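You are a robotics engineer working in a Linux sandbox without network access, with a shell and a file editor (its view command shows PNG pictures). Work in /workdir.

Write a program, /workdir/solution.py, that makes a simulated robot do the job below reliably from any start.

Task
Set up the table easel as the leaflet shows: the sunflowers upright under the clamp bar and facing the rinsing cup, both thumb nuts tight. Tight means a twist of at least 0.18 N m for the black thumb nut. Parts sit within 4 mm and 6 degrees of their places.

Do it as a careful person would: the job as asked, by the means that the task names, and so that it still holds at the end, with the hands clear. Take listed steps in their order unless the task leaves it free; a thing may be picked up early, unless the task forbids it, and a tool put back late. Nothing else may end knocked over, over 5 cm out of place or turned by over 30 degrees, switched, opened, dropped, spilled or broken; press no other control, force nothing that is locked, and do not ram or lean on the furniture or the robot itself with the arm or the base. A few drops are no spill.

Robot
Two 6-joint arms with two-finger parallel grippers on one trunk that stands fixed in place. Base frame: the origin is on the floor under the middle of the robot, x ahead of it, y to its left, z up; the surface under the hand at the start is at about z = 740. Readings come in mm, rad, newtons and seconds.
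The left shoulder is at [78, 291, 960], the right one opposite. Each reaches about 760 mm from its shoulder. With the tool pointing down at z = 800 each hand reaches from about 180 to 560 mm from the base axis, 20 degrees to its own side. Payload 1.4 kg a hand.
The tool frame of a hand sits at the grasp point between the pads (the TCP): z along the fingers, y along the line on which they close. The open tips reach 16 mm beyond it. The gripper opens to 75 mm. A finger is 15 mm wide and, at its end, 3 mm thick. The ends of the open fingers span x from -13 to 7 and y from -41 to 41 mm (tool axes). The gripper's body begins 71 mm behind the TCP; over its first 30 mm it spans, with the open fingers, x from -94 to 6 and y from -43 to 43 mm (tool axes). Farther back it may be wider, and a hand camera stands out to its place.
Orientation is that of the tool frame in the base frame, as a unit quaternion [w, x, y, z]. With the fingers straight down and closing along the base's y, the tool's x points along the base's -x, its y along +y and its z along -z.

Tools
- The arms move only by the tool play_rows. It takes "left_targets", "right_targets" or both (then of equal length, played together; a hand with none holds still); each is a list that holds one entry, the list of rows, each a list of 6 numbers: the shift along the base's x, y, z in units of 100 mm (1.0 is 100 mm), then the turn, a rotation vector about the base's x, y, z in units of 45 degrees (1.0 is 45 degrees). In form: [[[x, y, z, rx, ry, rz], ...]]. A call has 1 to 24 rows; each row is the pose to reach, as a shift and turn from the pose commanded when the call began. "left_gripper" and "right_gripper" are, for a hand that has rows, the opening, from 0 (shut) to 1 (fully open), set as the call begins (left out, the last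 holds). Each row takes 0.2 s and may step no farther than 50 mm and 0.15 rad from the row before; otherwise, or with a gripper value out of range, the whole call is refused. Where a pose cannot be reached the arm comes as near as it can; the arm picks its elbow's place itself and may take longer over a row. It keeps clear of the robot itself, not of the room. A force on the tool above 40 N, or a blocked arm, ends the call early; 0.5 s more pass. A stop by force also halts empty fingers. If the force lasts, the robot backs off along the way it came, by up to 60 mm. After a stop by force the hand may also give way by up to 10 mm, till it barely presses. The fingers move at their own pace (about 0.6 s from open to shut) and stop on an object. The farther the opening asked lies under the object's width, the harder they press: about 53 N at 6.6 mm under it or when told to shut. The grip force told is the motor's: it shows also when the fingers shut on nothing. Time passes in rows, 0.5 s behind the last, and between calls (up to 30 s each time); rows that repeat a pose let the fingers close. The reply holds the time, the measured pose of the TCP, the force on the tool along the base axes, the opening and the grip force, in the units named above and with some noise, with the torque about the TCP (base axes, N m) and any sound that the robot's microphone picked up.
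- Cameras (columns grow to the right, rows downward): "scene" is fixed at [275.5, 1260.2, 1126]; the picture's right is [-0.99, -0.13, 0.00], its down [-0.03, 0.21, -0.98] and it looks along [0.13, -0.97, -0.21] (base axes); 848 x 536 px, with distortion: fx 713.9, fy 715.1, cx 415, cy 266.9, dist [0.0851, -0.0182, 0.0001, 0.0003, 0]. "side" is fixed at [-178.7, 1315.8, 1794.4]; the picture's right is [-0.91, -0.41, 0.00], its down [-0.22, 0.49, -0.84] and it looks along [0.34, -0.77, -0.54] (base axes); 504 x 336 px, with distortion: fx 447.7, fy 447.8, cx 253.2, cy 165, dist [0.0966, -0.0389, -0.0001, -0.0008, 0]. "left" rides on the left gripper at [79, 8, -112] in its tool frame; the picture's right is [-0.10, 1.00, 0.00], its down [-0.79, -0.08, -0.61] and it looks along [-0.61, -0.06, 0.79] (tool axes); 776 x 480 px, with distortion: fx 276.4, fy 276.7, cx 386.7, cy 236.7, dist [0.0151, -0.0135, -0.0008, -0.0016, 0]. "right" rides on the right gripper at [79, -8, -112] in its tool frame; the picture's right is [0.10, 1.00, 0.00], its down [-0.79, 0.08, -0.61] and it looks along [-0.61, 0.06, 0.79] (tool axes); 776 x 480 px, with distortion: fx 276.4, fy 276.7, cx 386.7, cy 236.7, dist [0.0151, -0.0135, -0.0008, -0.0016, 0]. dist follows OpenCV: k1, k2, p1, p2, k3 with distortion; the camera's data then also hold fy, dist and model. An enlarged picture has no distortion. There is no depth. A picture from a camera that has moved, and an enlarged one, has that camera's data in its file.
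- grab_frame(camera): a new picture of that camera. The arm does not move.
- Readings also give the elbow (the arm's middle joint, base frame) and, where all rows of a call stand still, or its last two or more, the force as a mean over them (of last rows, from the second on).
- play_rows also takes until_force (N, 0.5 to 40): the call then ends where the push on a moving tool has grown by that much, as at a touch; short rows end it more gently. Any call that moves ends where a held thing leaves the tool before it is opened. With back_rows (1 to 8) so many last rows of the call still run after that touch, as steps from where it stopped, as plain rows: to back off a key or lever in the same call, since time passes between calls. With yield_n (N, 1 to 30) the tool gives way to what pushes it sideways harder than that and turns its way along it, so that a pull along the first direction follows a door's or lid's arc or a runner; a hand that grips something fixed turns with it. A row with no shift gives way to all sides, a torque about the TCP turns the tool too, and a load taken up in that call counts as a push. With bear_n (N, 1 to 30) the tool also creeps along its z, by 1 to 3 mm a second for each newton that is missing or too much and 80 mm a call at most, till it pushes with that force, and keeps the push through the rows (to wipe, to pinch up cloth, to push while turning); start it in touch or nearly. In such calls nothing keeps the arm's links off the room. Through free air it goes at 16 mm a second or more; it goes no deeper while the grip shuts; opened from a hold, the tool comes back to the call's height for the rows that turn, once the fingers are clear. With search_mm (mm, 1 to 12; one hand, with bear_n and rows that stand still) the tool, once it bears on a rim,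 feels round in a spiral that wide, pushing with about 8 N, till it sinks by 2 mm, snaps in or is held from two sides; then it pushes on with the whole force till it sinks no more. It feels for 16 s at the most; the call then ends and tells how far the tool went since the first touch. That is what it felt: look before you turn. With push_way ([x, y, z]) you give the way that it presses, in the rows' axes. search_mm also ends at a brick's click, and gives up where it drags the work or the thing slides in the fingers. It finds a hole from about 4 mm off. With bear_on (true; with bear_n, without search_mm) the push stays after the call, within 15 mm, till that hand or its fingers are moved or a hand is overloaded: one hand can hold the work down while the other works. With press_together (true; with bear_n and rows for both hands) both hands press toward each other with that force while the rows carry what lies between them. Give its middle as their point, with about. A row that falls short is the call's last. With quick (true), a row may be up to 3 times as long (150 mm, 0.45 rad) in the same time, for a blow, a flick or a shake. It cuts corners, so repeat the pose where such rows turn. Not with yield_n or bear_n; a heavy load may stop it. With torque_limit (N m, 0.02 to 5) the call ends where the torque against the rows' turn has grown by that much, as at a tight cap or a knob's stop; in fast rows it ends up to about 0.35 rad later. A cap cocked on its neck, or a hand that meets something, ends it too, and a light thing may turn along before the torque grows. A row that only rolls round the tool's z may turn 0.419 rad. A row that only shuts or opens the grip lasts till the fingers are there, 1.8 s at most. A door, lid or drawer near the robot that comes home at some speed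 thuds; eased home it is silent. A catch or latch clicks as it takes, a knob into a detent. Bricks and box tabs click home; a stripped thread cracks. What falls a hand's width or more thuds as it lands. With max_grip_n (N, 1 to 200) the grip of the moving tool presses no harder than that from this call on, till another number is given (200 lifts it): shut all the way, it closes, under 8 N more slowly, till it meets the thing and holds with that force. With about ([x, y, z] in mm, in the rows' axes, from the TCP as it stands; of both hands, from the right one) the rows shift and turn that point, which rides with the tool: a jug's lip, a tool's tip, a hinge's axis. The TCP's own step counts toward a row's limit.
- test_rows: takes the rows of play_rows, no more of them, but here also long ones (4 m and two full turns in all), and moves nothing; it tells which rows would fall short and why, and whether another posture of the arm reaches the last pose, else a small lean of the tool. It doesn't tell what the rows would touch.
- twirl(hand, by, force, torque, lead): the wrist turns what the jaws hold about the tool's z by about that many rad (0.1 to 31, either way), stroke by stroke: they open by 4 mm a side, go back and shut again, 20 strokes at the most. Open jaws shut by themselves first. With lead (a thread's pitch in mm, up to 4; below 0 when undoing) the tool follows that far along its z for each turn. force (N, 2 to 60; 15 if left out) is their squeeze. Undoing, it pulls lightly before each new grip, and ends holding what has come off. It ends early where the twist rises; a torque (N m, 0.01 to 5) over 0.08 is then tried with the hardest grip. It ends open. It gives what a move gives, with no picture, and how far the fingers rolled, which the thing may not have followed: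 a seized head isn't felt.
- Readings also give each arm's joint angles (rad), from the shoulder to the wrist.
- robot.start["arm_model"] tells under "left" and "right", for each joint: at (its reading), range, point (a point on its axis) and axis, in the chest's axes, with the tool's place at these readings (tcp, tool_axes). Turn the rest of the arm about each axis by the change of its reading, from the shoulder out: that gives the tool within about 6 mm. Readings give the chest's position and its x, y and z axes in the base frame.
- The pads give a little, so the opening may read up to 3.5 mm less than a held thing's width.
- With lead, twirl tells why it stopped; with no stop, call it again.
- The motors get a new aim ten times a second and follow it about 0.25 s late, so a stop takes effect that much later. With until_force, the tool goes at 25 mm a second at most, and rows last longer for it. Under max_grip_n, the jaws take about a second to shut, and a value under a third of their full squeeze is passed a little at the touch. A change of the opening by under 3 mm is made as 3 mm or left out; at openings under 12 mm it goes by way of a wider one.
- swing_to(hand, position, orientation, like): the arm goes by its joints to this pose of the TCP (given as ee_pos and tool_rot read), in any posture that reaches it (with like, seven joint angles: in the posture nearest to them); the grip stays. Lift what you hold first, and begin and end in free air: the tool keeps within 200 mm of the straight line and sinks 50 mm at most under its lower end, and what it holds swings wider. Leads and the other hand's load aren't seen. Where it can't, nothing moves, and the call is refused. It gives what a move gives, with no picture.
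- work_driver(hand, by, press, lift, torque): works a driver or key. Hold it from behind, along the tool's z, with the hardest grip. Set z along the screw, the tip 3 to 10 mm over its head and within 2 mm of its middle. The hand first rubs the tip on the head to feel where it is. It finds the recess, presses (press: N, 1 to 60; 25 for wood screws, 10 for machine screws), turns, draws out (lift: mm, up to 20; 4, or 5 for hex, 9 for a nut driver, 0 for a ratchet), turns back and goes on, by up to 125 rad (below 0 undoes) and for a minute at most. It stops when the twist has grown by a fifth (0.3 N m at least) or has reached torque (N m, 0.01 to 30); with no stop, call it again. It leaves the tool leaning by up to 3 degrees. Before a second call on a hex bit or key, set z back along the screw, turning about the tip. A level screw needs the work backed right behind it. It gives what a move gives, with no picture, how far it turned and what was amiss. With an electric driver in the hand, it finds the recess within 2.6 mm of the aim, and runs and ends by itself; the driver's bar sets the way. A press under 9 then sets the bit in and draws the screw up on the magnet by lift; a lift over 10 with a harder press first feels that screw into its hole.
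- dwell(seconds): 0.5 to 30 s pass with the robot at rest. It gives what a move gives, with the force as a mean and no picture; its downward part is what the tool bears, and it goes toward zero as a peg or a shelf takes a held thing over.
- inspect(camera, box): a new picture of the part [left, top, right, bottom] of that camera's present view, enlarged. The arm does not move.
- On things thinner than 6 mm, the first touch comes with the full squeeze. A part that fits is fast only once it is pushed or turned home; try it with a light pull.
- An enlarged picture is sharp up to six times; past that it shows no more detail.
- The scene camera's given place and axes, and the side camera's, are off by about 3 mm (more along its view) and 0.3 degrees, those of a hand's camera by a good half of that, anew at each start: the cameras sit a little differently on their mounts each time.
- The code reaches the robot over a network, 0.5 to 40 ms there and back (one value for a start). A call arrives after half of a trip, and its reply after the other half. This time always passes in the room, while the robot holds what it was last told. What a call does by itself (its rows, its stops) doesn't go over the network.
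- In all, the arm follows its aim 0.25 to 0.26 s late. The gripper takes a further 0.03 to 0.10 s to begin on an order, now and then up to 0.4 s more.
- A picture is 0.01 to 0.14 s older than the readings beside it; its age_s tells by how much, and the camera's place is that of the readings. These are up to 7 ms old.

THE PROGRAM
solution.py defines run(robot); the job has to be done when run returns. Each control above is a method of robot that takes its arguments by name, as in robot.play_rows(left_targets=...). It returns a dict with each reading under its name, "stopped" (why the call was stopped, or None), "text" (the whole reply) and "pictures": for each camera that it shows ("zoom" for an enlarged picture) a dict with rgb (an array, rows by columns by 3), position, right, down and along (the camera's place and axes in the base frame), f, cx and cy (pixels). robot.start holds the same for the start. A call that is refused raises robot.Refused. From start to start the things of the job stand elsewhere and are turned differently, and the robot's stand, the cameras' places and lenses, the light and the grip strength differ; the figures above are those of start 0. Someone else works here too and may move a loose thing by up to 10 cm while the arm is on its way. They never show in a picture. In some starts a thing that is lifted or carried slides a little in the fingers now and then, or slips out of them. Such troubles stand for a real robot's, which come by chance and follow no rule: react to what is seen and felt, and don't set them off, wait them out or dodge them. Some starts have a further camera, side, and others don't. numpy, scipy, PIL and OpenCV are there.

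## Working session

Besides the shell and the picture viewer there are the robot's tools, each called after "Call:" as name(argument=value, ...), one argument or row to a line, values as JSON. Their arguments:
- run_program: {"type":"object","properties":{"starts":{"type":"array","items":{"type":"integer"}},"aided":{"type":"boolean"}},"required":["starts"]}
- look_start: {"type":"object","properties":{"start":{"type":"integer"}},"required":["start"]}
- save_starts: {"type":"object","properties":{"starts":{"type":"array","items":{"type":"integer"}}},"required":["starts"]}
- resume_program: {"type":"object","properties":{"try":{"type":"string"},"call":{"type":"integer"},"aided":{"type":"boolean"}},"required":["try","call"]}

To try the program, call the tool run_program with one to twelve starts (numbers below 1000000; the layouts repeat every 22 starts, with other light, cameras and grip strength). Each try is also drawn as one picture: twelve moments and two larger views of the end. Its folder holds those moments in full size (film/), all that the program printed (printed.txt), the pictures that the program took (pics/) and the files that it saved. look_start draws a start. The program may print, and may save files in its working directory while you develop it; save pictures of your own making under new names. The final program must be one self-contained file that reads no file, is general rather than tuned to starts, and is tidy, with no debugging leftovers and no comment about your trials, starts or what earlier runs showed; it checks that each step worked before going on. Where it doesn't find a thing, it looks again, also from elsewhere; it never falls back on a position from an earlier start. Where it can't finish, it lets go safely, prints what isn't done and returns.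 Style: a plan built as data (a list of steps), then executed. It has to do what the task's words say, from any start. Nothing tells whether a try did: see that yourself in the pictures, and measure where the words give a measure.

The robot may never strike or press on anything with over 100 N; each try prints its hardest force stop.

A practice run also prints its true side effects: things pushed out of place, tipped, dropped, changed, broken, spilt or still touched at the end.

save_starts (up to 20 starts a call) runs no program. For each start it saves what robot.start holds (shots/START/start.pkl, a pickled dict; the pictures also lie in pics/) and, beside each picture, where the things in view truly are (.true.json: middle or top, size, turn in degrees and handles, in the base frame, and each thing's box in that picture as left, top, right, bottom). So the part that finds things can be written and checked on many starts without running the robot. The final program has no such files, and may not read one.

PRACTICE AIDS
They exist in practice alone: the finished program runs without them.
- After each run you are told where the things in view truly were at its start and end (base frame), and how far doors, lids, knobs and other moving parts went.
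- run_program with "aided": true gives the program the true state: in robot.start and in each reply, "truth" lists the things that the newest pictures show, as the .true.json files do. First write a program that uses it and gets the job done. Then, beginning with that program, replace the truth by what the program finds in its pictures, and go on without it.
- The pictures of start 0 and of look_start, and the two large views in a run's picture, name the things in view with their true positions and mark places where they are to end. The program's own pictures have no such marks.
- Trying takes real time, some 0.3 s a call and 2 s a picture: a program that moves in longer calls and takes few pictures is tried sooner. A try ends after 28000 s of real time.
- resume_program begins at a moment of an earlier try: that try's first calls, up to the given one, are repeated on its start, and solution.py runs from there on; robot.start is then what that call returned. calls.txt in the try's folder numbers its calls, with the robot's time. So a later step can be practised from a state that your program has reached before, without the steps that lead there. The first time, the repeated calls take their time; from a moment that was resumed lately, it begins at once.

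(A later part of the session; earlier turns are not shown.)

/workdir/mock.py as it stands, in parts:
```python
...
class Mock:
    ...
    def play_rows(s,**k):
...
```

View /workdir/v.png

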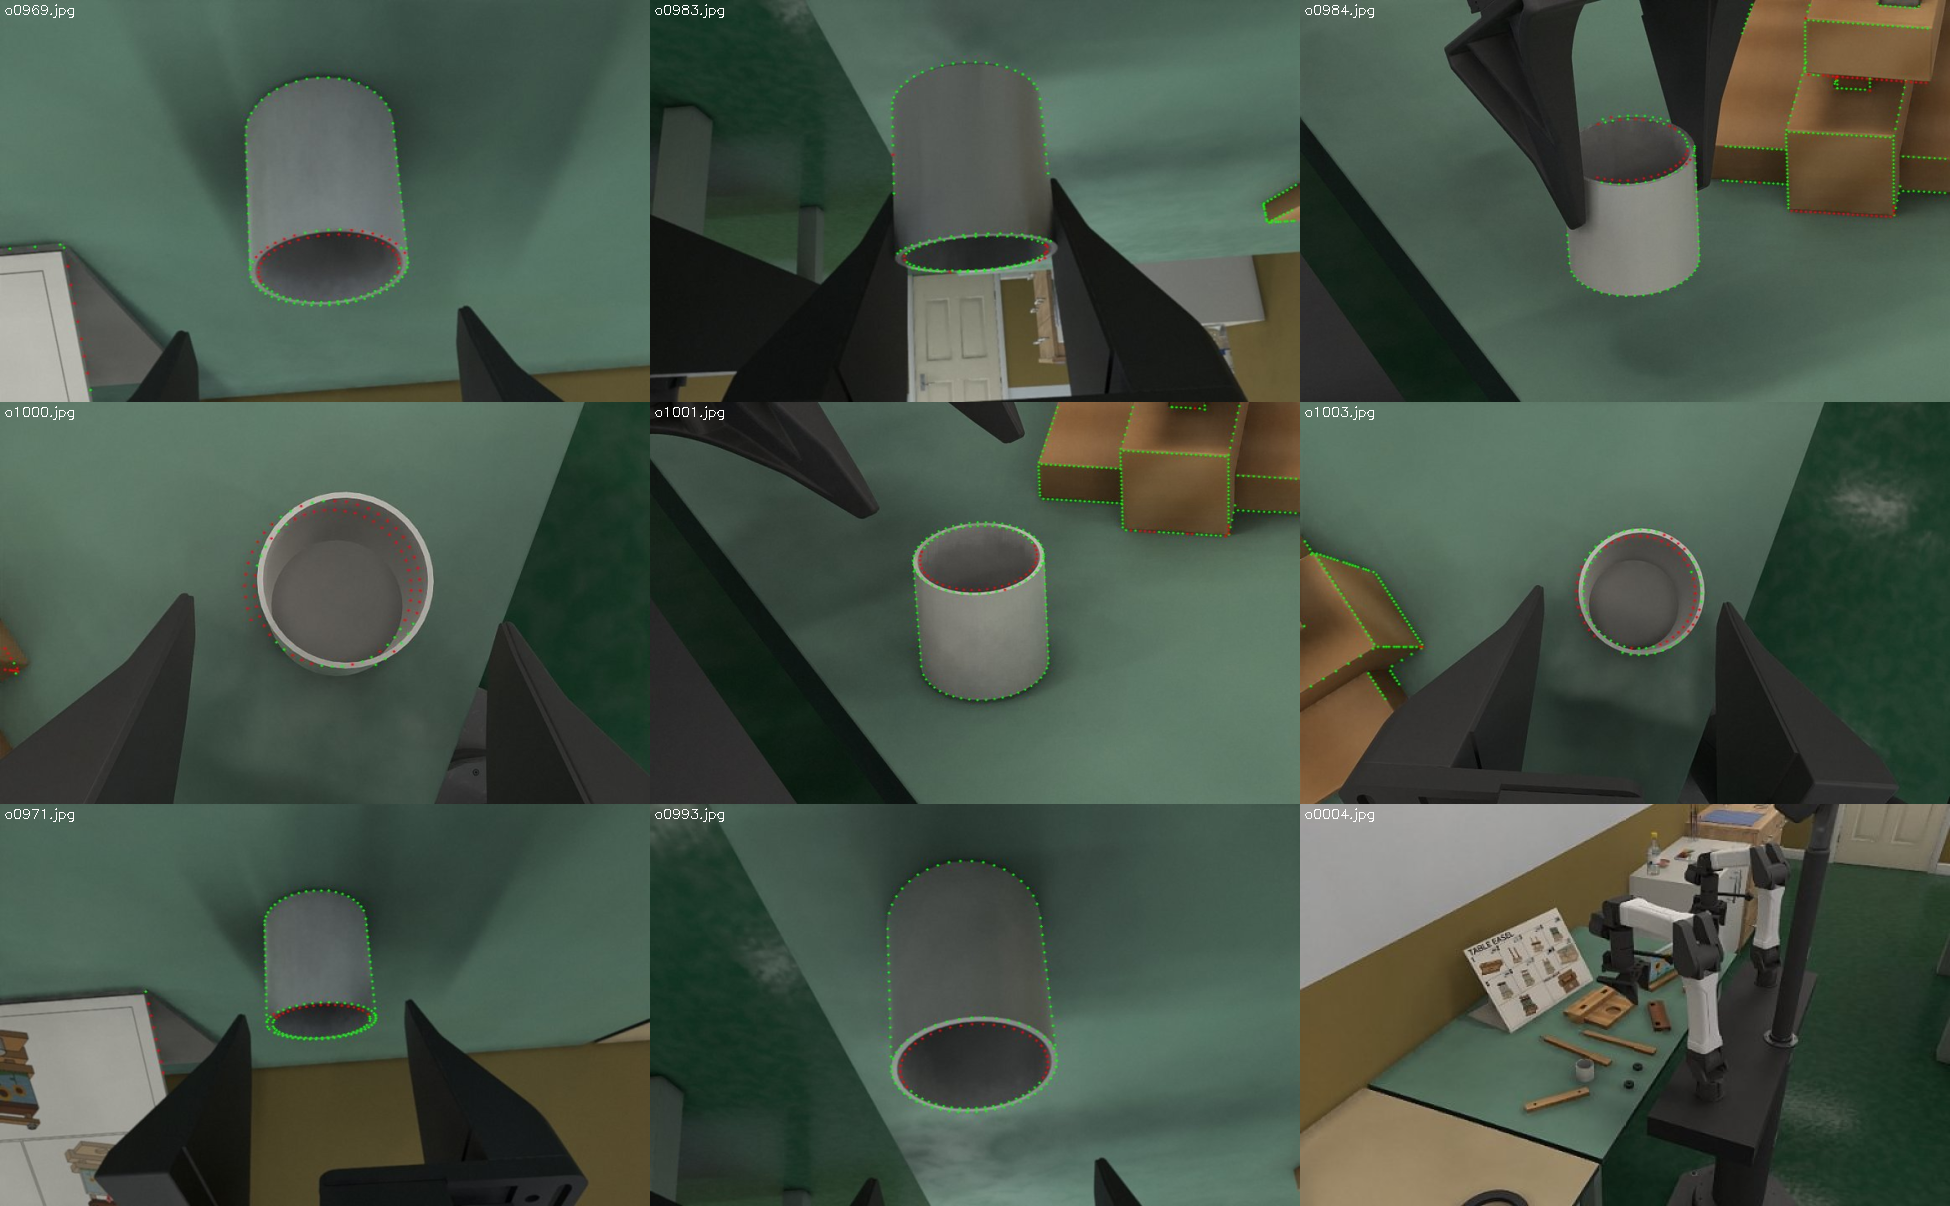

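```bash
cd /workdir; cat > solution.py <<'EOF'
def run(robot):
    def show(r):
        print({k: v for k, v in r.items() if k in ('stopped', 'left_ee_pos', 'time')}, [k for k in r if not k.startswith(('left', 'right'))])
        print([l for l in r['text'].split('\n') if not l.startswith(('left', 'right', 'chest'))])
    show(robot.play_rows(left_targets=[[[0.4 * k, 0, 0.2 * k, 0, 0, 0] for k in range(1, 11)]]))
    show(robot.play_rows(left_targets=[[[0, 0, 0, 0, 0, 0]] * 2]))
    show(robot.play_rows(left_targets=[[[-0.3, 0, 0, 0, 0, 0], [-0.5, 0, 0, 0, 0, 0]]]))
    show(robot.play_rows(left_targets=[[[0, 0, 0, 0, 0, 0.4 * k] for k in range(1, 12)]]))
    show(robot.play_rows(left_targets=[[[0, 0, 0, 0, 0, 0]] * 2]))
EOF
```

```text
(no output)
```

Call:
run_program(
  starts=[0],
)

```text
start 0: the program ran to its end; ended at 5 s after 5 calls; force stops 0; side effects: none; picture: runs/021_start0/film.png
truly, at the start (base frame, mm): easel foot middle [542.0, -96.0, 760.0], turned -98.0 degrees; easel upright middle [417.0, 58.0, 747.0], turned -92.0 degrees; easel upright middle [513.0, 146.0, 747.0], turned -99.0 degrees; easel ledge middle [311.0, -426.0, 753.0], turned 90.0 degrees; sunflower canvas middle [433.0, -385.0, 811.0], turned -106.0 degrees; dark clamp bar middle [351.0, -131.0, 749.0], turned -60.0 degrees; easel head bar middle [441.0, 364.0, 747.0], turned 48.0 degrees; rinsing cup middle [423.0, 242.0, 765.0], turned -160.0 degrees; black thumb nut middle [305.0, 150.0, 747.0], turned -152.0 degrees; black thumb nut middle [296.0, 233.0, 747.0], turned 144.0 degrees; canvas block middle [433.0, -385.0, 749.0], turned -106.0 degrees
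truly, at the end (base frame, mm): easel foot middle [542.0, -96.0, 760.0], turned -98.0 degrees; easel upright middle [417.0, 58.0, 747.0], turned -92.0 degrees; easel upright middle [513.0, 146.0, 747.0], turned -99.0 degrees; easel ledge middle [311.0, -426.0, 753.0], turned 90.0 degrees; sunflower canvas middle [433.0, -385.0, 811.0], turned -106.0 degrees; dark clamp bar middle [351.0, -131.0, 749.0], turned -60.0 degrees; easel head bar middle [441.0, 364.0, 747.0], turned 48.0 degrees; rinsing cup middle [423.0, 242.0, 765.0], turned -160.0 degrees; black thumb nut middle [305.0, 150.0, 747.0], turned -152.0 degrees; black thumb nut middle [296.0, 233.0, 747.0], turned 144.0 degrees; canvas block middle [433.0, -385.0, 749.0], turned -106.0 degrees
{'stopped': None, 'time': 0.8, 'left_ee_pos': [313.2, 157.2, 1031.7]} ['stopped', 'text', 'time', 'chest position', 'chest axes', 'pictures']
['time: 0.8']
{'stopped': None, 'time': 1.7, 'left_ee_pos': [313.4, 157.1, 1031.7]} ['stopped', 'text', 'time', 'chest position', 'chest axes', 'pictures']
['time: 1.7']
{'stopped': None, 'time': 2.6, 'left_ee_pos': [266.1, 159.3, 1033.1]} ['stopped', 'text', 'time', 'chest position', 'chest axes', 'pictures']
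['time: 2.6']
{'stopped': None, 'time': 4.3, 'left_ee_pos': [268.4, 156.6, 1033.9]} ['stopped', 'text', 'time', 'chest position', 'chest axes', 'pictures']
['time: 4.3']
{'stopped': None, 'time': 5.2, 'left_ee_pos': [268.2, 156.6, 1033.9]} ['stopped', 'text', 'time', 'chest position', 'chest axes', 'pictures']
['time: 5.2']
```

```bash
cd /workdir; sed -n 78,160p src/a_geom.py; cat src/e_space.py; cat t8.py t3.py | head -90
```

```text
    d, r = gap(A, B)
    return pose(A[:3, 3] + s * d, rot(s * r) @ A[:3, :3])


def tool_axes(heading, lean):
    """Fingers down, leaning by `lean` so that they point toward `heading`; the camera trails."""
    return rot(EZ * heading) @ rot(-EY * lean) @ np.diag([-1.0, 1.0, -1.0])


# ---------------------------------------------------------------- kinematics

SIDE = {"left": 1.0, "right": -1.0}
OTHER = {"left": "right", "right": "left"}
UPPER, FORE, FORE_RISE, WRIST, HAND = 264.0, 245.0, 60.0, 74.0, np.array([44.0, 0.0, 166.3])
FLIP = np.diag([-1.0, 1.0, -1.0])
Q_LOW = np.array([-2.5, -1.536, 0.035, -1.536, -1.536, -2.059])
Q_HIGH = np.array([2.5, 2.059, 3.054, 1.536, 1.536, 2.059])


def arm_base(hand):
    return np.array([60.0, 300.0 * SIDE[hand], 960.0])


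def joints_of(hand, reading):
    """The seven joint readings as six angles that turn the same way on both arms."""
    s = SIDE[hand]
    r = reading
    return np.array([-s * r[0], r[1], r[3], r[4], s * (r[5] - math.pi / 2), s * r[6]])


def chain(hand, q):
    """Points and axes of the six joints, and the tool's pose, for one posture or an array of them."""
    q = np.asarray(q, float)
    angles = np.stack([q[..., 0], q[..., 1], q[..., 1] + q[..., 2] - math.pi / 2,
                       q[..., 1:4].sum(-1) - math.pi, q[..., 4], q[..., 5]])[..., None]
    c, s = np.cos(angles), np.sin(angles)
    out, side = c[0] * EX + s[0] * EY, c[0] * EY - s[0] * EX
    p1 = arm_base(hand) + 0 * out
    p2 = p1 + 20.0 * out
    p3 = p2 + UPPER * (s[1] * out + c[1] * EZ)
    p4 = p3 + FORE * (c[2] * out - s[2] * EZ) + FORE_RISE * (s[2] * out + c[2] * EZ)
    wx, wz = c[3] * out - s[3] * EZ, s[3] * out + c[3] * EZ
    p5 = p4 - WRIST * wz
    by, bz = c[4] * side + s[4] * wz, c[4] * wz - s[4] * side
    T = np.zeros(q.shape[:-1] + (4, 4))
    T[..., :3, :3] = np.stack([-c[5] * wx - s[5] * by, c[5] * by - s[5] * wx, -bz], -1)
    T[..., :3, 3], T[..., 3, 3] = p5 + T[..., :3, :3] @ HAND, 1.0
    return np.stack([p1, p2, p3, p4, p5, p5], -2), np.stack([EZ + 0 * out, side, side, side, wx, bz], -2), T


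def forward(hand, q):
    return chain(hand, q)[2]


def inverse(hand, T):
    """Joint angles (elbow up) for one tool pose or an array of them; out of reach the elbow is straight."""
    R = T[..., :3, :3]
    w = T[..., :3, 3] - R @ HAND - arm_base(hand)
    a = np.arctan2(w[..., 1], w[..., 0])
    ca, sa, M = np.cos(a)[..., None], np.sin(a)[..., None], R @ FLIP
    m0, m1 = ca * M[..., 0, :] + sa * M[..., 1, :], ca * M[..., 1, :] - sa * M[..., 0, :]
    pitch = np.arctan2(m0[..., 2], M[..., 2, 2])
    r = np.hypot(w[..., 0], w[..., 1]) - 20.0 + WRIST * np.sin(pitch)
    h = w[..., 2] + WRIST * np.cos(pitch)
    fore = math.hypot(FORE, FORE_RISE)
    k = np.clip((r * r + h * h - UPPER ** 2 - fore ** 2) / (2 * UPPER * fore), -1, 1)
    bend = np.arccos(k)
    q2 = np.arctan2(r, h) - np.arctan2(fore * np.sin(bend), UPPER + fore * k)
    q3 = bend + math.atan2(FORE_RISE, FORE)
    return np.stack([a, q2, q3, wrap(pitch + math.pi - q2 - q3), np.arcsin(np.clip(-m1[..., 2], -1, 1)),
                     np.arctan2(m1[..., 0], m1[..., 1])], -1)


def slack(q):
    """How far (rad) a posture is from its nearest limit, a straight elbow or a folded wrist."""
    limits = np.minimum(q - Q_LOW, Q_HIGH - q).min(-1)
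    return np.minimum(limits, np.minimum((q[..., 2] - 0.42) * 0.5, (1.4 - np.abs(q[..., 4])) * 0.7))
# ---------------------------------------------------------------- room to move

CRUISE = 20.0
JOINT_COST = np.array([1.6, 1.4, 1.2, 0.9, 0.9, 0.7])


class Space:
    """What one arm, with this opening and this load, has to keep clear of.

    `load` is a list of (shape, pose in the tool's frame); `scene` maps parts to their poses.
    """

    def __init__(self, world, hand, opening, load=(), scene=None, alone=False, upright=False, trunk=True):
        self.world, self.hand, self.load, self.upright = world, hand, list(load), upright
        if scene is None:
            scene = {part: world.place(part) for part in world.present() if world.carrier(part) != hand}
        skin = hand_skin(opening)
        self.own = len(skin)
        self.points = np.vstack([skin] + [apply(local, shape.skin) for shape, local in load])
        self.spare = np.zeros(len(self.points))
        self.spare[:self.own] = np.clip(-0.07 * skin[:, 2], 0.0, 7.0)
        self.centre = (self.points.min(0) + self.points.max(0)) / 2
        self.radius = np.linalg.norm(self.points - self.centre, axis=1).max() + 40.0
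        self.bodies = [(solid, inv(T), 8.0 if part.kind == "leaflet" else 0.0)
                       for part, T in scene.items() for solid in part.shape.solids]
        self.bodies += [(solid, np.eye(4), 5.0) for solid in TRUNK + SURROUNDINGS if trunk]
        self.other = None if alone else world.balls(OTHER[hand])

    def hand_clearance(self, T):
        """The least gap (mm, 40 at most) between the hand or its load and the things around, for an array of poses."""
        P, centre = apply(T, self.points), apply(T, self.centre[None])[:, 0]
        gaps = np.minimum((P[..., 2] - self.spare).min(1) - TABLE, 40.0)
        for solid, back, extra in self.bodies:
            near = solid.distance(apply(back, centre)) < self.radius
            if near.any():
                distances = solid.distance(apply(back, P[near])) - self.spare - extra
                gaps[near] = np.minimum(gaps[near], distances.min(1))
        return gaps

    def clearance(self, q):
        """The same for the whole arm, for an array of postures."""
        T = self.world.tool(self.hand, q)
        P = apply(T, self.points)
        balls, radii = self.world.balls(self.hand, q, palm=False)
        gaps = np.minimum(self.hand_clearance(T), (balls[..., 2] - radii).min(1) - 8.0 - TABLE)
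        for solid, back, extra in self.bodies:
            gaps = np.minimum(gaps, (solid.distance(apply(back, balls[:, 3:])) - radii[3:]).min(1) - 6.0 - extra)
        gaps = np.minimum(gaps, self.gap_to_balls(P[:, :self.own:3], balls[:, :5], radii[:5]) + 5.0)
        if self.load:
            gaps = np.minimum(gaps, self.gap_to_balls(P[:, self.own::2], balls[:, :12], radii[:12]))
        if self.other is not None:
            gaps = np.minimum(gaps, self.gap_to_other(q))
        if self.upright:
            gaps[(T @ self.load[0][1])[:, 2, 2] < math.cos(14 * DEG)] = -1.0
        return gaps

    def gap_to_other(self, q):
        centres, sizes = self.other
        balls, radii = self.world.balls(self.hand, q, palm=False)
        links = (np.linalg.norm(balls[:, :, None] - centres, axis=-1) - radii[:, None] - sizes).min((1, 2))
        return np.minimum(links, self.gap_to_balls(apply(self.world.tool(self.hand, q), self.points[::2]), centres[None], sizes)) - 8.0

    @staticmethod
    def gap_to_balls(P, centres, radii):
        squares = (P * P).sum(-1)[..., None] - 2 * P @ centres.swapaxes(1, 2) + (centres * centres).sum(-1)[:, None]
        return (np.sqrt(np.maximum(squares.min(1), 0.0)) - radii).min(1)

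    def route(self, start, goal, tries=500):
        """Postures that lead from start to goal by free straight stretches in joint space, or None."""
        ends, rng = np.array([start, goal]), np.random.default_rng(0)
        tight = np.minimum(self.clearance(ends), CRUISE) - 2.0
        narrow = min(slack(ends).min() - 0.01, 0.03)

        def free(a, b):
            """The postures on the way from a to b, as far as it is free, and whether that is all the way."""
            q = np.linspace(a, b, int(span(b - a) / 0.06) + 3)
            need = np.minimum((tight + 35.0 * span(q[:, None] - ends)).min(1), CRUISE)
            for first in range(1, len(q), 5):
                some = slice(first, first + 5)
                blocked = (self.clearance(q[some]) < need[some]) | (slack(q[some]) < narrow)
                if blocked.any():
                    return q[:first + blocked.argmax()], False
            return q, True

        def grow(tree, target):
            """A tree holds ways from one end; lengthen the one that ends nearest to the target."""
            way = tree[span(np.array([way[-1] for way in tree]) - target).argmin()]
            q, arrived = free(way[-1], target)
            tree += [way + [posture] for posture in q[1:][::-1][0 if arrived else 1::5][::-1]]
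            return way + [target] if arrived else None

        if free(start, goal)[1]:
            return [start, goal]
        trees = [[[start]], [[goal]]]
        for k in range(tries):
            tree, count = trees[k % 2], len(trees[k % 2])
            grow(tree, self.near(tree[rng.integers(count)][-1], rng))
            rest = len(tree) > count and grow(trees[1 - k % 2], tree[-1][-1])
            if rest:
                way = tree[-1] + rest[-2::-1]
                return straightened(way[::-1] if k % 2 else way, lambda a, b: free(a, b)[1], rng)
        return None

    def near(self, q, rng):
        """A posture to try from q: by the joints, or with the tool shifted (mostly up and back) and turned about the vertical."""
        if rng.random() < 0.35 and not self.upright:
            return np.clip(q + rng.normal(0, 0.6, 6) / JOINT_COST, Q_LOW, Q_HIGH)
        T = forward(self.hand, q)
        shift = rng.normal(50 * EZ - 40 * T[:3, 2], 70) * rng.uniform(0.4, 1.6)
        return inverse(self.hand, shifted(turned(T, rng.normal(0, 0.5) * rng.random() * EZ, T[:3, 3]), shift))


def span(step):
    return np.linalg.norm(step * JOINT_COST, axis=-1)


def straightened(way, free, rng):
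    """The way without needless corners, and with those that stay drawn in."""
    for _ in range(3):
        short, done = [way[0]], 0
        for k in range(1, len(way)):
            if k > done:
                done = next((j for j in range(len(way) - 1, k, -1) if free(short[-1], way[j])), k)
                short.append(way[done])
        way = short
        for k in range(1, len(way) - 1):
            corner = way[k] + rng.uniform(0.2, 0.5) * ((way[k - 1] + way[k + 1]) / 2 - way[k])
            if free(way[k - 1], corner) and free(corner, way[k + 1]):
                way[k] = corner
    return way
exec(open('/workdir/t3.py').read().split("if __name__")[0])
def desc(h):
    return f"{h.hand[0]} pad {apply(h.tool,PAD).round()} z {h.tool[:3,2].round(1)} tilt {h.tilt/DEG:.0f} s {h.score:.1f}"
for n in map(int,sys.argv[1:]):
    w=world(n); t=time.time(); pl=Planner(w); foot=w.parts['foot']
    pl.rim=np.vstack([apply(w.place(p),p.shape.corners) for p in w.present()]); names=list(SEATS); out=[]
    for i,name in enumerate(names):
        if name in('post1','ledge'):
            A=w.place(foot); m=pl.better_site(names[i:])
            if m: foot.local=m[1][-1]; out.append(f'FOOT {A[:2,3].round()} {yaw_of(A)/DEG:.0f}->{foot.local[:2,3]} {yaw_of(foot.local)/DEG:.0f} {m[0].hand[0]} rise {m[1][2][2,3]-740:.0f} ({time.time()-t:.0f}s)')
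        p=w.parts[name]
        try:
            for _ in range(3):
                h,spot=pl.transfer(p,foot.local,pl.scene(p))
                if not h: raise Setback()
                out.append(f"{name}:{h.hand[0]}{h.score:.1f}"+(f't{h.tilt/DEG:.0f}' if h.tilt else '')+('>' if spot is not None else ''))
                if spot is None: break
                p.local=spot
        except Setback as e: out.append(f'{name}:FAIL')
        p.parent,p.local=foot,SEATS[name].pose
    print(n,' '.join(out),f'{time.time()-t:.0f}s',flush=True)
exec(open('/workdir/off.py').read())
def world(n):
    st=pickle.load(open(f'shots/{n}/start.pkl','rb')); w=World(st); th=[]
    for f in glob.glob(f'shots/{n}/pics/*.true.json'): th+=json.load(open(f))['things']
    aid_init(w,th); return w
def pick_ok(w,part,hand,ignore=()):
    G=GRASPS[part.kind]; T=(w.place(part)@G.poses).reshape(-1,4,4)
    q=w.joints(hand,T); s=np.minimum(slack(q),slack(w.joints(hand,shifted(T,25*EZ)))); ok=s>0.02
    sp=Space(w,hand,min(G.widths.max()+14,75),scene={p:w.place(p) for p in w.present() if p.name not in ignore},alone=True)
    c=np.full(len(T),-9.); 
    if ok.any(): c[ok]=sp.clearance(q[ok])
    return np.where(ok&(c>1),s,-1).reshape(G.poses.shape[:2])
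if __name__=='__main__':
  for n in range(20):
    w=world(n); t=time.time(); out=[]; gone=[]
    for name in ['foot']+list(SEATS):
        p=w.parts[name]; r=[]
        for h in SIDE:
            s=pick_ok(w,p,h,gone).max(1); r.append((s>0).sum())
        gone.append(name)
        out.append(f'{name[:3]} {r[0]}/{r[1]}'+('!!!' if not sum(r) else ''))
    print(n,' '.join(out),f'{time.time()-t:.1f}s')
```

```bash
cd /workdir && wc -l src/*.py exp/*.py && cat b.sh && cat src/a_geom.py src/b_shapes.py
```

```text
   154 src/a_geom.py
   205 src/b_shapes.py
   183 src/c_view.py
   260 src/d_world.py
   130 src/e_space.py
   143 src/f_rig.py
    77 src/g_grasps.py
   275 src/h_plan.py
   143 src/i_sight.py
   238 src/i_tfind.py
   354 src/j_hands.py
    89 src/k_nuts.py
   166 src/l_job.py
    24 exp/aid.py
    68 exp/calib1.py
    70 exp/dev.py
    32 exp/dims.py
    61 exp/log.py
    18 exp/watchdog.py
    37 exp/x1.py
    16 exp/x2.py
    30 exp/x3.py
    18 exp/x4.py
    38 exp/x5.py
    20 exp/x6.py
    41 exp/y1.py
    51 exp/y2.py
  2941 total
#!/bin/bash
cd /workdir; python3 build.py ${1:-6000} src/*.py exp/aid.py exp/dev.py exp/log.py exp/y2.py
import copy
import math
from collections import namedtuple

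import cv2
import numpy as np
from scipy.ndimage import maximum_filter1d
from scipy.spatial import ConvexHull
from scipy.spatial.transform import Rotation

# ---------------------------------------------------------------- geometry

EX, EY, EZ = np.eye(3)
DEG = math.pi / 180
TABLE = 740.0


def unit(v):
    v = np.asarray(v, float)
    return v / np.linalg.norm(v, axis=-1, keepdims=True)


def wrap(a):
    return (a + math.pi) % (2 * math.pi) - math.pi


def rot(v):
    return cv2.Rodrigues(np.asarray(v, float))[0]


def rotvec(R):
    return Rotation.from_matrix(R).as_rotvec()


def skew(v):
    return np.cross(np.eye(3), v)


def pose(p=(0, 0, 0), R=None):
    T = np.eye(4)
    T[:3, 3] = p
    if R is not None:
        T[:3, :3] = R
    return T


def flat_pose(x, y, yaw, z=TABLE):
    return pose((x, y, z), rot(EZ * yaw))


def inv(T):
    return pose(-T[:3, :3].T @ T[:3, 3], T[:3, :3].T)


def apply(T, P):
    return np.asarray(P, float) @ T[..., :3, :3].swapaxes(-1, -2) + (T[:3, 3] if T.ndim == 2 else T[:, None, :3, 3])


def shifted(T, d):
    return pose(d) @ T


def turned(T, v, about):
    R = rot(v)
    return pose(about + R @ (T[:3, 3] - about), R @ T[:3, :3])


def yaw_of(T):
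    return math.atan2(T[1, 0], T[0, 0])


def gap(A, B):
    """Shift and turn (base axes) that lead from pose A to pose B."""
    return B[:3, 3] - A[:3, 3], rotvec(B[:3, :3] @ A[:3, :3].T)


def between(A, B, s):
    d, r = gap(A, B)
    return pose(A[:3, 3] + s * d, rot(s * r) @ A[:3, :3])


def tool_axes(heading, lean):
    """Fingers down, leaning by `lean` so that they point toward `heading`; the camera trails."""
    return rot(EZ * heading) @ rot(-EY * lean) @ np.diag([-1.0, 1.0, -1.0])


# ---------------------------------------------------------------- kinematics

SIDE = {"left": 1.0, "right": -1.0}
OTHER = {"left": "right", "right": "left"}
UPPER, FORE, FORE_RISE, WRIST, HAND = 264.0, 245.0, 60.0, 74.0, np.array([44.0, 0.0, 166.3])
FLIP = np.diag([-1.0, 1.0, -1.0])
Q_LOW = np.array([-2.5, -1.536, 0.035, -1.536, -1.536, -2.059])
Q_HIGH = np.array([2.5, 2.059, 3.054, 1.536, 1.536, 2.059])


def arm_base(hand):
    return np.array([60.0, 300.0 * SIDE[hand], 960.0])


def joints_of(hand, reading):
    """The seven joint readings as six angles that turn the same way on both arms."""
    s = SIDE[hand]
    r = reading
    return np.array([-s * r[0], r[1], r[3], r[4], s * (r[5] - math.pi / 2), s * r[6]])


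def chain(hand, q):
    """Points and axes of the six joints, and the tool's pose, for one posture or an array of them."""
    q = np.asarray(q, float)
    angles = np.stack([q[..., 0], q[..., 1], q[..., 1] + q[..., 2] - math.pi / 2,
                       q[..., 1:4].sum(-1) - math.pi, q[..., 4], q[..., 5]])[..., None]
    c, s = np.cos(angles), np.sin(angles)
    out, side = c[0] * EX + s[0] * EY, c[0] * EY - s[0] * EX
    p1 = arm_base(hand) + 0 * out
    p2 = p1 + 20.0 * out
    p3 = p2 + UPPER * (s[1] * out + c[1] * EZ)
    p4 = p3 + FORE * (c[2] * out - s[2] * EZ) + FORE_RISE * (s[2] * out + c[2] * EZ)
    wx, wz = c[3] * out - s[3] * EZ, s[3] * out + c[3] * EZ
    p5 = p4 - WRIST * wz
    by, bz = c[4] * side + s[4] * wz, c[4] * wz - s[4] * side
    T = np.zeros(q.shape[:-1] + (4, 4))
    T[..., :3, :3] = np.stack([-c[5] * wx - s[5] * by, c[5] * by - s[5] * wx, -bz], -1)
    T[..., :3, 3], T[..., 3, 3] = p5 + T[..., :3, :3] @ HAND, 1.0
    return np.stack([p1, p2, p3, p4, p5, p5], -2), np.stack([EZ + 0 * out, side, side, side, wx, bz], -2), T


def forward(hand, q):
    return chain(hand, q)[2]


def inverse(hand, T):
    """Joint angles (elbow up) for one tool pose or an array of them; out of reach the elbow is straight."""
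    R = T[..., :3, :3]
    w = T[..., :3, 3] - R @ HAND - arm_base(hand)
    a = np.arctan2(w[..., 1], w[..., 0])
    ca, sa, M = np.cos(a)[..., None], np.sin(a)[..., None], R @ FLIP
    m0, m1 = ca * M[..., 0, :] + sa * M[..., 1, :], ca * M[..., 1, :] - sa * M[..., 0, :]
    pitch = np.arctan2(m0[..., 2], M[..., 2, 2])
    r = np.hypot(w[..., 0], w[..., 1]) - 20.0 + WRIST * np.sin(pitch)
    h = w[..., 2] + WRIST * np.cos(pitch)
    fore = math.hypot(FORE, FORE_RISE)
    k = np.clip((r * r + h * h - UPPER ** 2 - fore ** 2) / (2 * UPPER * fore), -1, 1)
    bend = np.arccos(k)
    q2 = np.arctan2(r, h) - np.arctan2(fore * np.sin(bend), UPPER + fore * k)
    q3 = bend + math.atan2(FORE_RISE, FORE)
    return np.stack([a, q2, q3, wrap(pitch + math.pi - q2 - q3), np.arcsin(np.clip(-m1[..., 2], -1, 1)),
                     np.arctan2(m1[..., 0], m1[..., 1])], -1)


def slack(q):
    """How far (rad) a posture is from its nearest limit, a straight elbow or a folded wrist."""
    limits = np.minimum(q - Q_LOW, Q_HIGH - q).min(-1)
    return np.minimum(limits, np.minimum((q[..., 2] - 0.42) * 0.5, (1.4 - np.abs(q[..., 4])) * 0.7))
# ---------------------------------------------------------------- shapes of the parts

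OUTER, RIM = 0, 1
BEVEL = 0.15


class Solid:
    """A convex body, kept as its corners and its bounding planes."""

    def __init__(self, corners):
        self.corners = np.asarray(corners, float)
        planes = ConvexHull(self.corners).equations
        _, first = np.unique(np.round(planes, 4) + 0.0, axis=0, return_index=True)
        self.normals, self.offsets = planes[first, :3], planes[first, 3]
        self.middle = (self.corners.min(0) + self.corners.max(0)) / 2
        self.radius = np.linalg.norm(self.corners - self.middle, axis=1).max()

    def distance(self, P):
        return (P @ self.normals.T + self.offsets).max(-1)

    def skin(self, spacing):
        """Points spread over the surface, corners included."""
        points = [self.corners]
        for a, b, c in self.corners[ConvexHull(self.corners).simplices]:
            n = int(2 * max(np.linalg.norm(b - a), np.linalg.norm(c - a), np.linalg.norm(c - b)) / spacing) + 1
            u, v = np.divmod(np.arange((n + 1) ** 2), n + 1)
            points.append((a + np.outer(u, b - a) / n + np.outer(v, c - a) / n)[u + v <= n])
        points = np.vstack(points)
        first = np.unique(np.round(points / spacing), axis=0, return_index=True)[1]
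        return np.unique(np.vstack([self.corners, points[first]]), axis=0)

    def hides(self, eye, P, grow):
        """Which of the points P lie behind this body, grown by so much, as seen from eye."""
        start = self.normals @ eye + self.offsets - grow
        slope = (P - eye) @ self.normals.T
        slope[np.abs(slope) < 1e-9] = 1e-9
        t = -start / slope
        enter = np.where(slope < 0, t, 0.0).max(1)
        leave = np.where(slope > 0, t, 1.0).min(1)
        return np.maximum(enter, 0.0) < np.minimum(leave, 1.0)


def cuboid(lo, hi):
    return Solid([[x, y, z] for x in (lo[0], hi[0]) for y in (lo[1], hi[1]) for z in (lo[2], hi[2])])


def drum(radius, z0, z1, x=0.0, y=0.0):
    a = np.arange(12) * math.pi / 6
    return Solid([[x + radius * math.cos(t), y + radius * math.sin(t), z] for t in a for z in (z0, z1)])


class Shape:
    """A part as points along its edges (for pictures) and convex bodies (for hiding and clearance)."""

    def __init__(self, wood_below=-np.inf):
        self.wood_below, self.solids, self.rounds, self.rows = wood_below, [], [], []

    def line(self, a, b, n1, n2, kind):
        inward = BEVEL * (n1 + n2) if kind == OUTER else 0.0
        a, b = np.array(a, float) - inward, np.array(b, float) - inward
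        length = np.linalg.norm(b - a)
        count = int(np.clip(length / 2.0, 5, 40))
        for s in np.linspace(1.5 / length, 1 - 1.5 / length, count):
            self.rows.append(np.r_[a + s * (b - a), unit(b - a), n1, n2, kind, self.edge_count()])
        self.rows[-1][-1] += 0.5

    def edge_count(self):
        return math.ceil(self.rows[-1][-1]) if self.rows else 0

    def box(self, lo, hi, without=None):
        """A block; `without` = (axis, end) leaves out the edges of one face."""
        self.solids.append(cuboid(lo, hi))
        ends, axes = np.array([lo, hi], float), np.eye(3)
        for k in range(3):
            i, j = (k + 1) % 3, (k + 2) % 3
            for u in (0, 1):
                for v in (0, 1):
                    if without in ((i, u), (j, v)):
                        continue
                    a = ends[u, i] * axes[i] + ends[v, j] * axes[j]
                    self.line(a + lo[k] * axes[k], a + hi[k] * axes[k],
                              (2 * u - 1) * axes[i], (2 * v - 1) * axes[j], OUTER)
        return self

    def slot(self, x, y, z, wide, deep, face=1):
        c = [np.array([x + i * wide / 2, y + j * deep / 2, z]) for i, j in ((-1, -1), (1, -1), (1, 1), (-1, 1))]
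        for k, wall in enumerate((EY, -EX, -EY, EX)):
            self.line(c[k], c[(k + 1) % 4], face * EZ, wall, RIM)
        return self

    def ring(self, x, y, z, radius, face=1, kind=RIM):
        count = 4 * int(np.clip(radius, 4, 12))
        for k in range(count):
            a = 2 * math.pi * (k + 0.5) / count
            out = np.array([math.cos(a), math.sin(a), 0.0])
            self.rows.append(np.r_[np.array([x, y, z]) + radius * out, np.cross(EZ, out), face * EZ,
                                   out if kind == OUTER else -out, kind, self.edge_count()])
            if (k + 1) % (count // 4) == 0:
                self.rows[-1][-1] += 0.5
        return self

    def round(self, radius, z0, z1):
        self.solids.append(drum(radius, z0, z1))
        self.rounds.append((radius, z0, z1))
        return self

    def done(self):
        self.rows = np.array(self.rows)
        self.rows[:, -1] = np.floor(self.rows[:, -1])
        corners = np.vstack([s.corners for s in self.solids])
        self.lo, self.hi = corners.min(0), corners.max(0)
        self.middle, self.radius = (self.lo + self.hi) / 2, np.linalg.norm(self.hi - self.lo) / 2
        self.corners = corners
        self.skin = np.vstack([s.skin(11.0) for s in self.solids])
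        return self

    def edges(self, eye):
        """Rows (point, tangent, two face normals, kind, edge number) of the edges turned toward eye."""
        rows, number = [self.rows], self.rows[-1, -1]
        reach, toward = math.hypot(eye[0], eye[1]), math.atan2(eye[1], eye[0])
        for radius, z0, z1 in self.rounds:
            for sign in (-1, 1) if reach > 1.5 * radius else ():
                a = toward + sign * math.acos(radius / reach)
                out, number = np.array([math.cos(a), math.sin(a), 0.0]), number + 1
                front = np.array([math.cos(toward), math.sin(toward), 0.0])
                rows.append([np.r_[radius * out + z * EZ, EZ, front, unit(out - 0.3 * front), OUTER, number]
                             for z in np.linspace(z0 + 1, z1 - 1, int(np.clip((z1 - z0) / 1.5, 4, 16)))])
        rows = np.vstack(rows)
        sight = unit(eye - rows[:, :3])
        f1, f2 = (sight * rows[:, 6:9]).sum(1), (sight * rows[:, 9:12]).sum(1)
        facing = np.where(rows[:, 12] == OUTER, np.maximum(f1, f2), f1)
        keep = facing > 0.08
        return rows[keep], f1[keep], f2[keep]


# The frames of the foot and the bars sit midway between the two posts, with the easel's front toward -y.
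POST_X, BEAM_TOP, PLATE_TOP, RECESS_Y = 60.0, 40.0, 18.0, -75.0
SHOULDER, POST_TOP, STUD_TOP = 62.0, 236.0, 258.6
GROOVE_Y = -21.0
MORTISE, LEDGE_GROOVE, CLAMP_GROOVE, RECESS = 36.0, 14.8, 7.0, 8.0


def build_shapes():
    foot = Shape(np.inf).box((-110, -22, 0), (110, 22, BEAM_TOP)).ring(0, RECESS_Y, PLATE_TOP, 25.0)
    foot.box((-90, -110, 0), (90, -22, PLATE_TOP), (1, 1)).box((-90, 22, 0), (90, 60, PLATE_TOP), (1, 0))
    post = Shape(POST_TOP + 0.1).box((-13, -7, 0), (13, 7, SHOULDER), (2, 1)).box((-9, -7, SHOULDER), (9, 7, POST_TOP), (2, 0))
    post.round(2.7, POST_TOP, STUD_TOP).ring(0, 0, STUD_TOP, 2.5, 1, OUTER)
    ledge = Shape(np.inf).box((-108, -36, 0), (108, 14, 26)).slot(0, GROOVE_Y, 26, 184.2, 16.6)
    clamp = Shape(np.inf).box((-82, -38, 0), (82, 14, 18))
    head = Shape(np.inf).box((-85, -12, 0), (85, 12, 14))
    for s in (-1, 1):
        foot.slot(s * POST_X, 0, BEAM_TOP, 26.8, 14.6)
        ledge.slot(s * POST_X, 0, 26, 19.1, 14.8).slot(s * POST_X, 0, 0, 19.1, 14.8, -1)
        clamp.slot(s * POST_X, 0, 18, 19.1, 14.9).slot(s * POST_X, 0, 0, 19.1, 14.9, -1)
        head.ring(s * POST_X, 0, 14, 3.8).ring(s * POST_X, 0, 0, 3.8, -1)
        post.line((13 * s, -7, SHOULDER), (13 * s, 7, SHOULDER), EZ, s * EX, OUTER)
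    cup = Shape().round(24, 0, 50).ring(0, 0, 50, 24, 1, OUTER).ring(0, 0, 0.3, 24, -1, OUTER).ring(0, 0, 50, 21.5)
    nut = Shape().round(13.8, 5, 13).ring(0, 0, 14, 13.2, 1, OUTER).ring(0, 0, 4.2, 13.2, -1, OUTER)
    nut.ring(0, 0, 14, 2.8).solids.append(drum(9, 0, 5))
    leaflet = Shape()
    leaflet.solids.append(Solid([[x, y, z] for x in (-210, 210) for y, z in ((0, 0), (152, 264), (192, 0))]))
    up, face = unit([0, 152, 262]), unit([0, -262, 152])
    for s in (-1, 1):
        leaflet.line((210 * s, 0, 2), (210 * s, 152, 264), face, s * EX, OUTER)
    leaflet.line((-210, 0, 2), (210, 0, 2), face, -up, OUTER)
    leaflet.line((-210, 152, 264), (210, 152, 264), face, up, OUTER)
    shapes = dict(foot=foot, post=post, ledge=ledge, clamp=clamp, head=head, cup=cup, nut=nut, leaflet=leaflet,
                  canvas=Shape().box((-90, -7.5, 0), (90, 7.5, 130)),
                  block=Shape(np.inf).box((-105, -30, 0), (105, 30, 18)))
    return {kind: shape.done() for kind, shape in shapes.items()}


SHAPES = build_shapes()

# ---------------------------------------------------------------- the robot's own shape

FINGER = [(-9, 0, 16), (7, 0, 16), (-9, 3.5, 16), (7, 3.5, 16), (7, 11, -25), (7, 25, -58), (7, 25, -71),
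          (7, 0, -71), (-94, 0, -71), (-94, 12, -71), (-94, 0, -63), (-94, 12, -63)]
FINGERS = {s: Solid(np.array(FINGER) * (1, s, 1)) for s in (-1, 1)}
FINGER_SKIN = FINGERS[1].skin(9.0)
PALM = [cuboid((-94, -46, -101), (6, 46, -71)), drum(33, -225, -101, x=-44), cuboid((-20, -12, -130), (80, 12, -114)),
        cuboid((72, -20, -140), (104, 20, -108))]
PALM_SKIN = np.vstack([s.skin(18.0) for s in PALM])
PALM_BALLS = np.array([(-20, 0, -85, 55), (-68, 0, -85, 55), (-44, 0, -135, 38), (-44, 0, -195, 40), (30, 0, -122, 22),
                       (60, 0, -122, 20), (88, 0, -124, 24), (-35, 0, -50, 48), (-5, 0, -10, 32)], float)
BALL = Solid(unit([(i, j, k) for i in (-1, 0, 1) for j in (-1, 0, 1) for k in (-1, 0, 1) if i or j or k]))
CHEST = cuboid((-90, -440, 780), (168, 440, 862))
TRUNK = [CHEST, drum(55, 860, 1800), drum(50, 860, 970, 60, 300), drum(50, 860, 970, 60, -300)]
SURROUNDINGS = [cuboid((150, 690, 700), (1200, 1200, 1020)), cuboid((150, -1300, 700), (1200, -800, 1100))]


def hand_skin(opening):
    side = FINGER_SKIN + (0, opening / 2, 0)
    return np.vstack([side, side * (1, -1, 1), PALM_SKIN])


def arm_balls(points, axes):
    """Centres and radii of balls that cover the links from the shoulder to the wrist."""
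    p2, p3, p4, p5 = (points[..., k, :] for k in (1, 2, 3, 4))
    fore = unit(p4 - p3)
    lift = np.cross(fore, axes[..., 1, :])
    centres = [p2 + s * (p3 - p2) for s in (0.0, 0.2, 0.4, 0.6, 0.8, 1.0)]
    centres += [p3 + s * (p4 - p3) + 55 * (1 - s) * lift for s in (0.15, 0.32, 0.49, 0.66, 0.83, 1.0)]
    centres += [p5, p5 + 62 * axes[..., 4, :]]
    return np.stack(centres, -2), np.array([46.0] * 6 + [40.0] * 6 + [38.0, 46.0])
```

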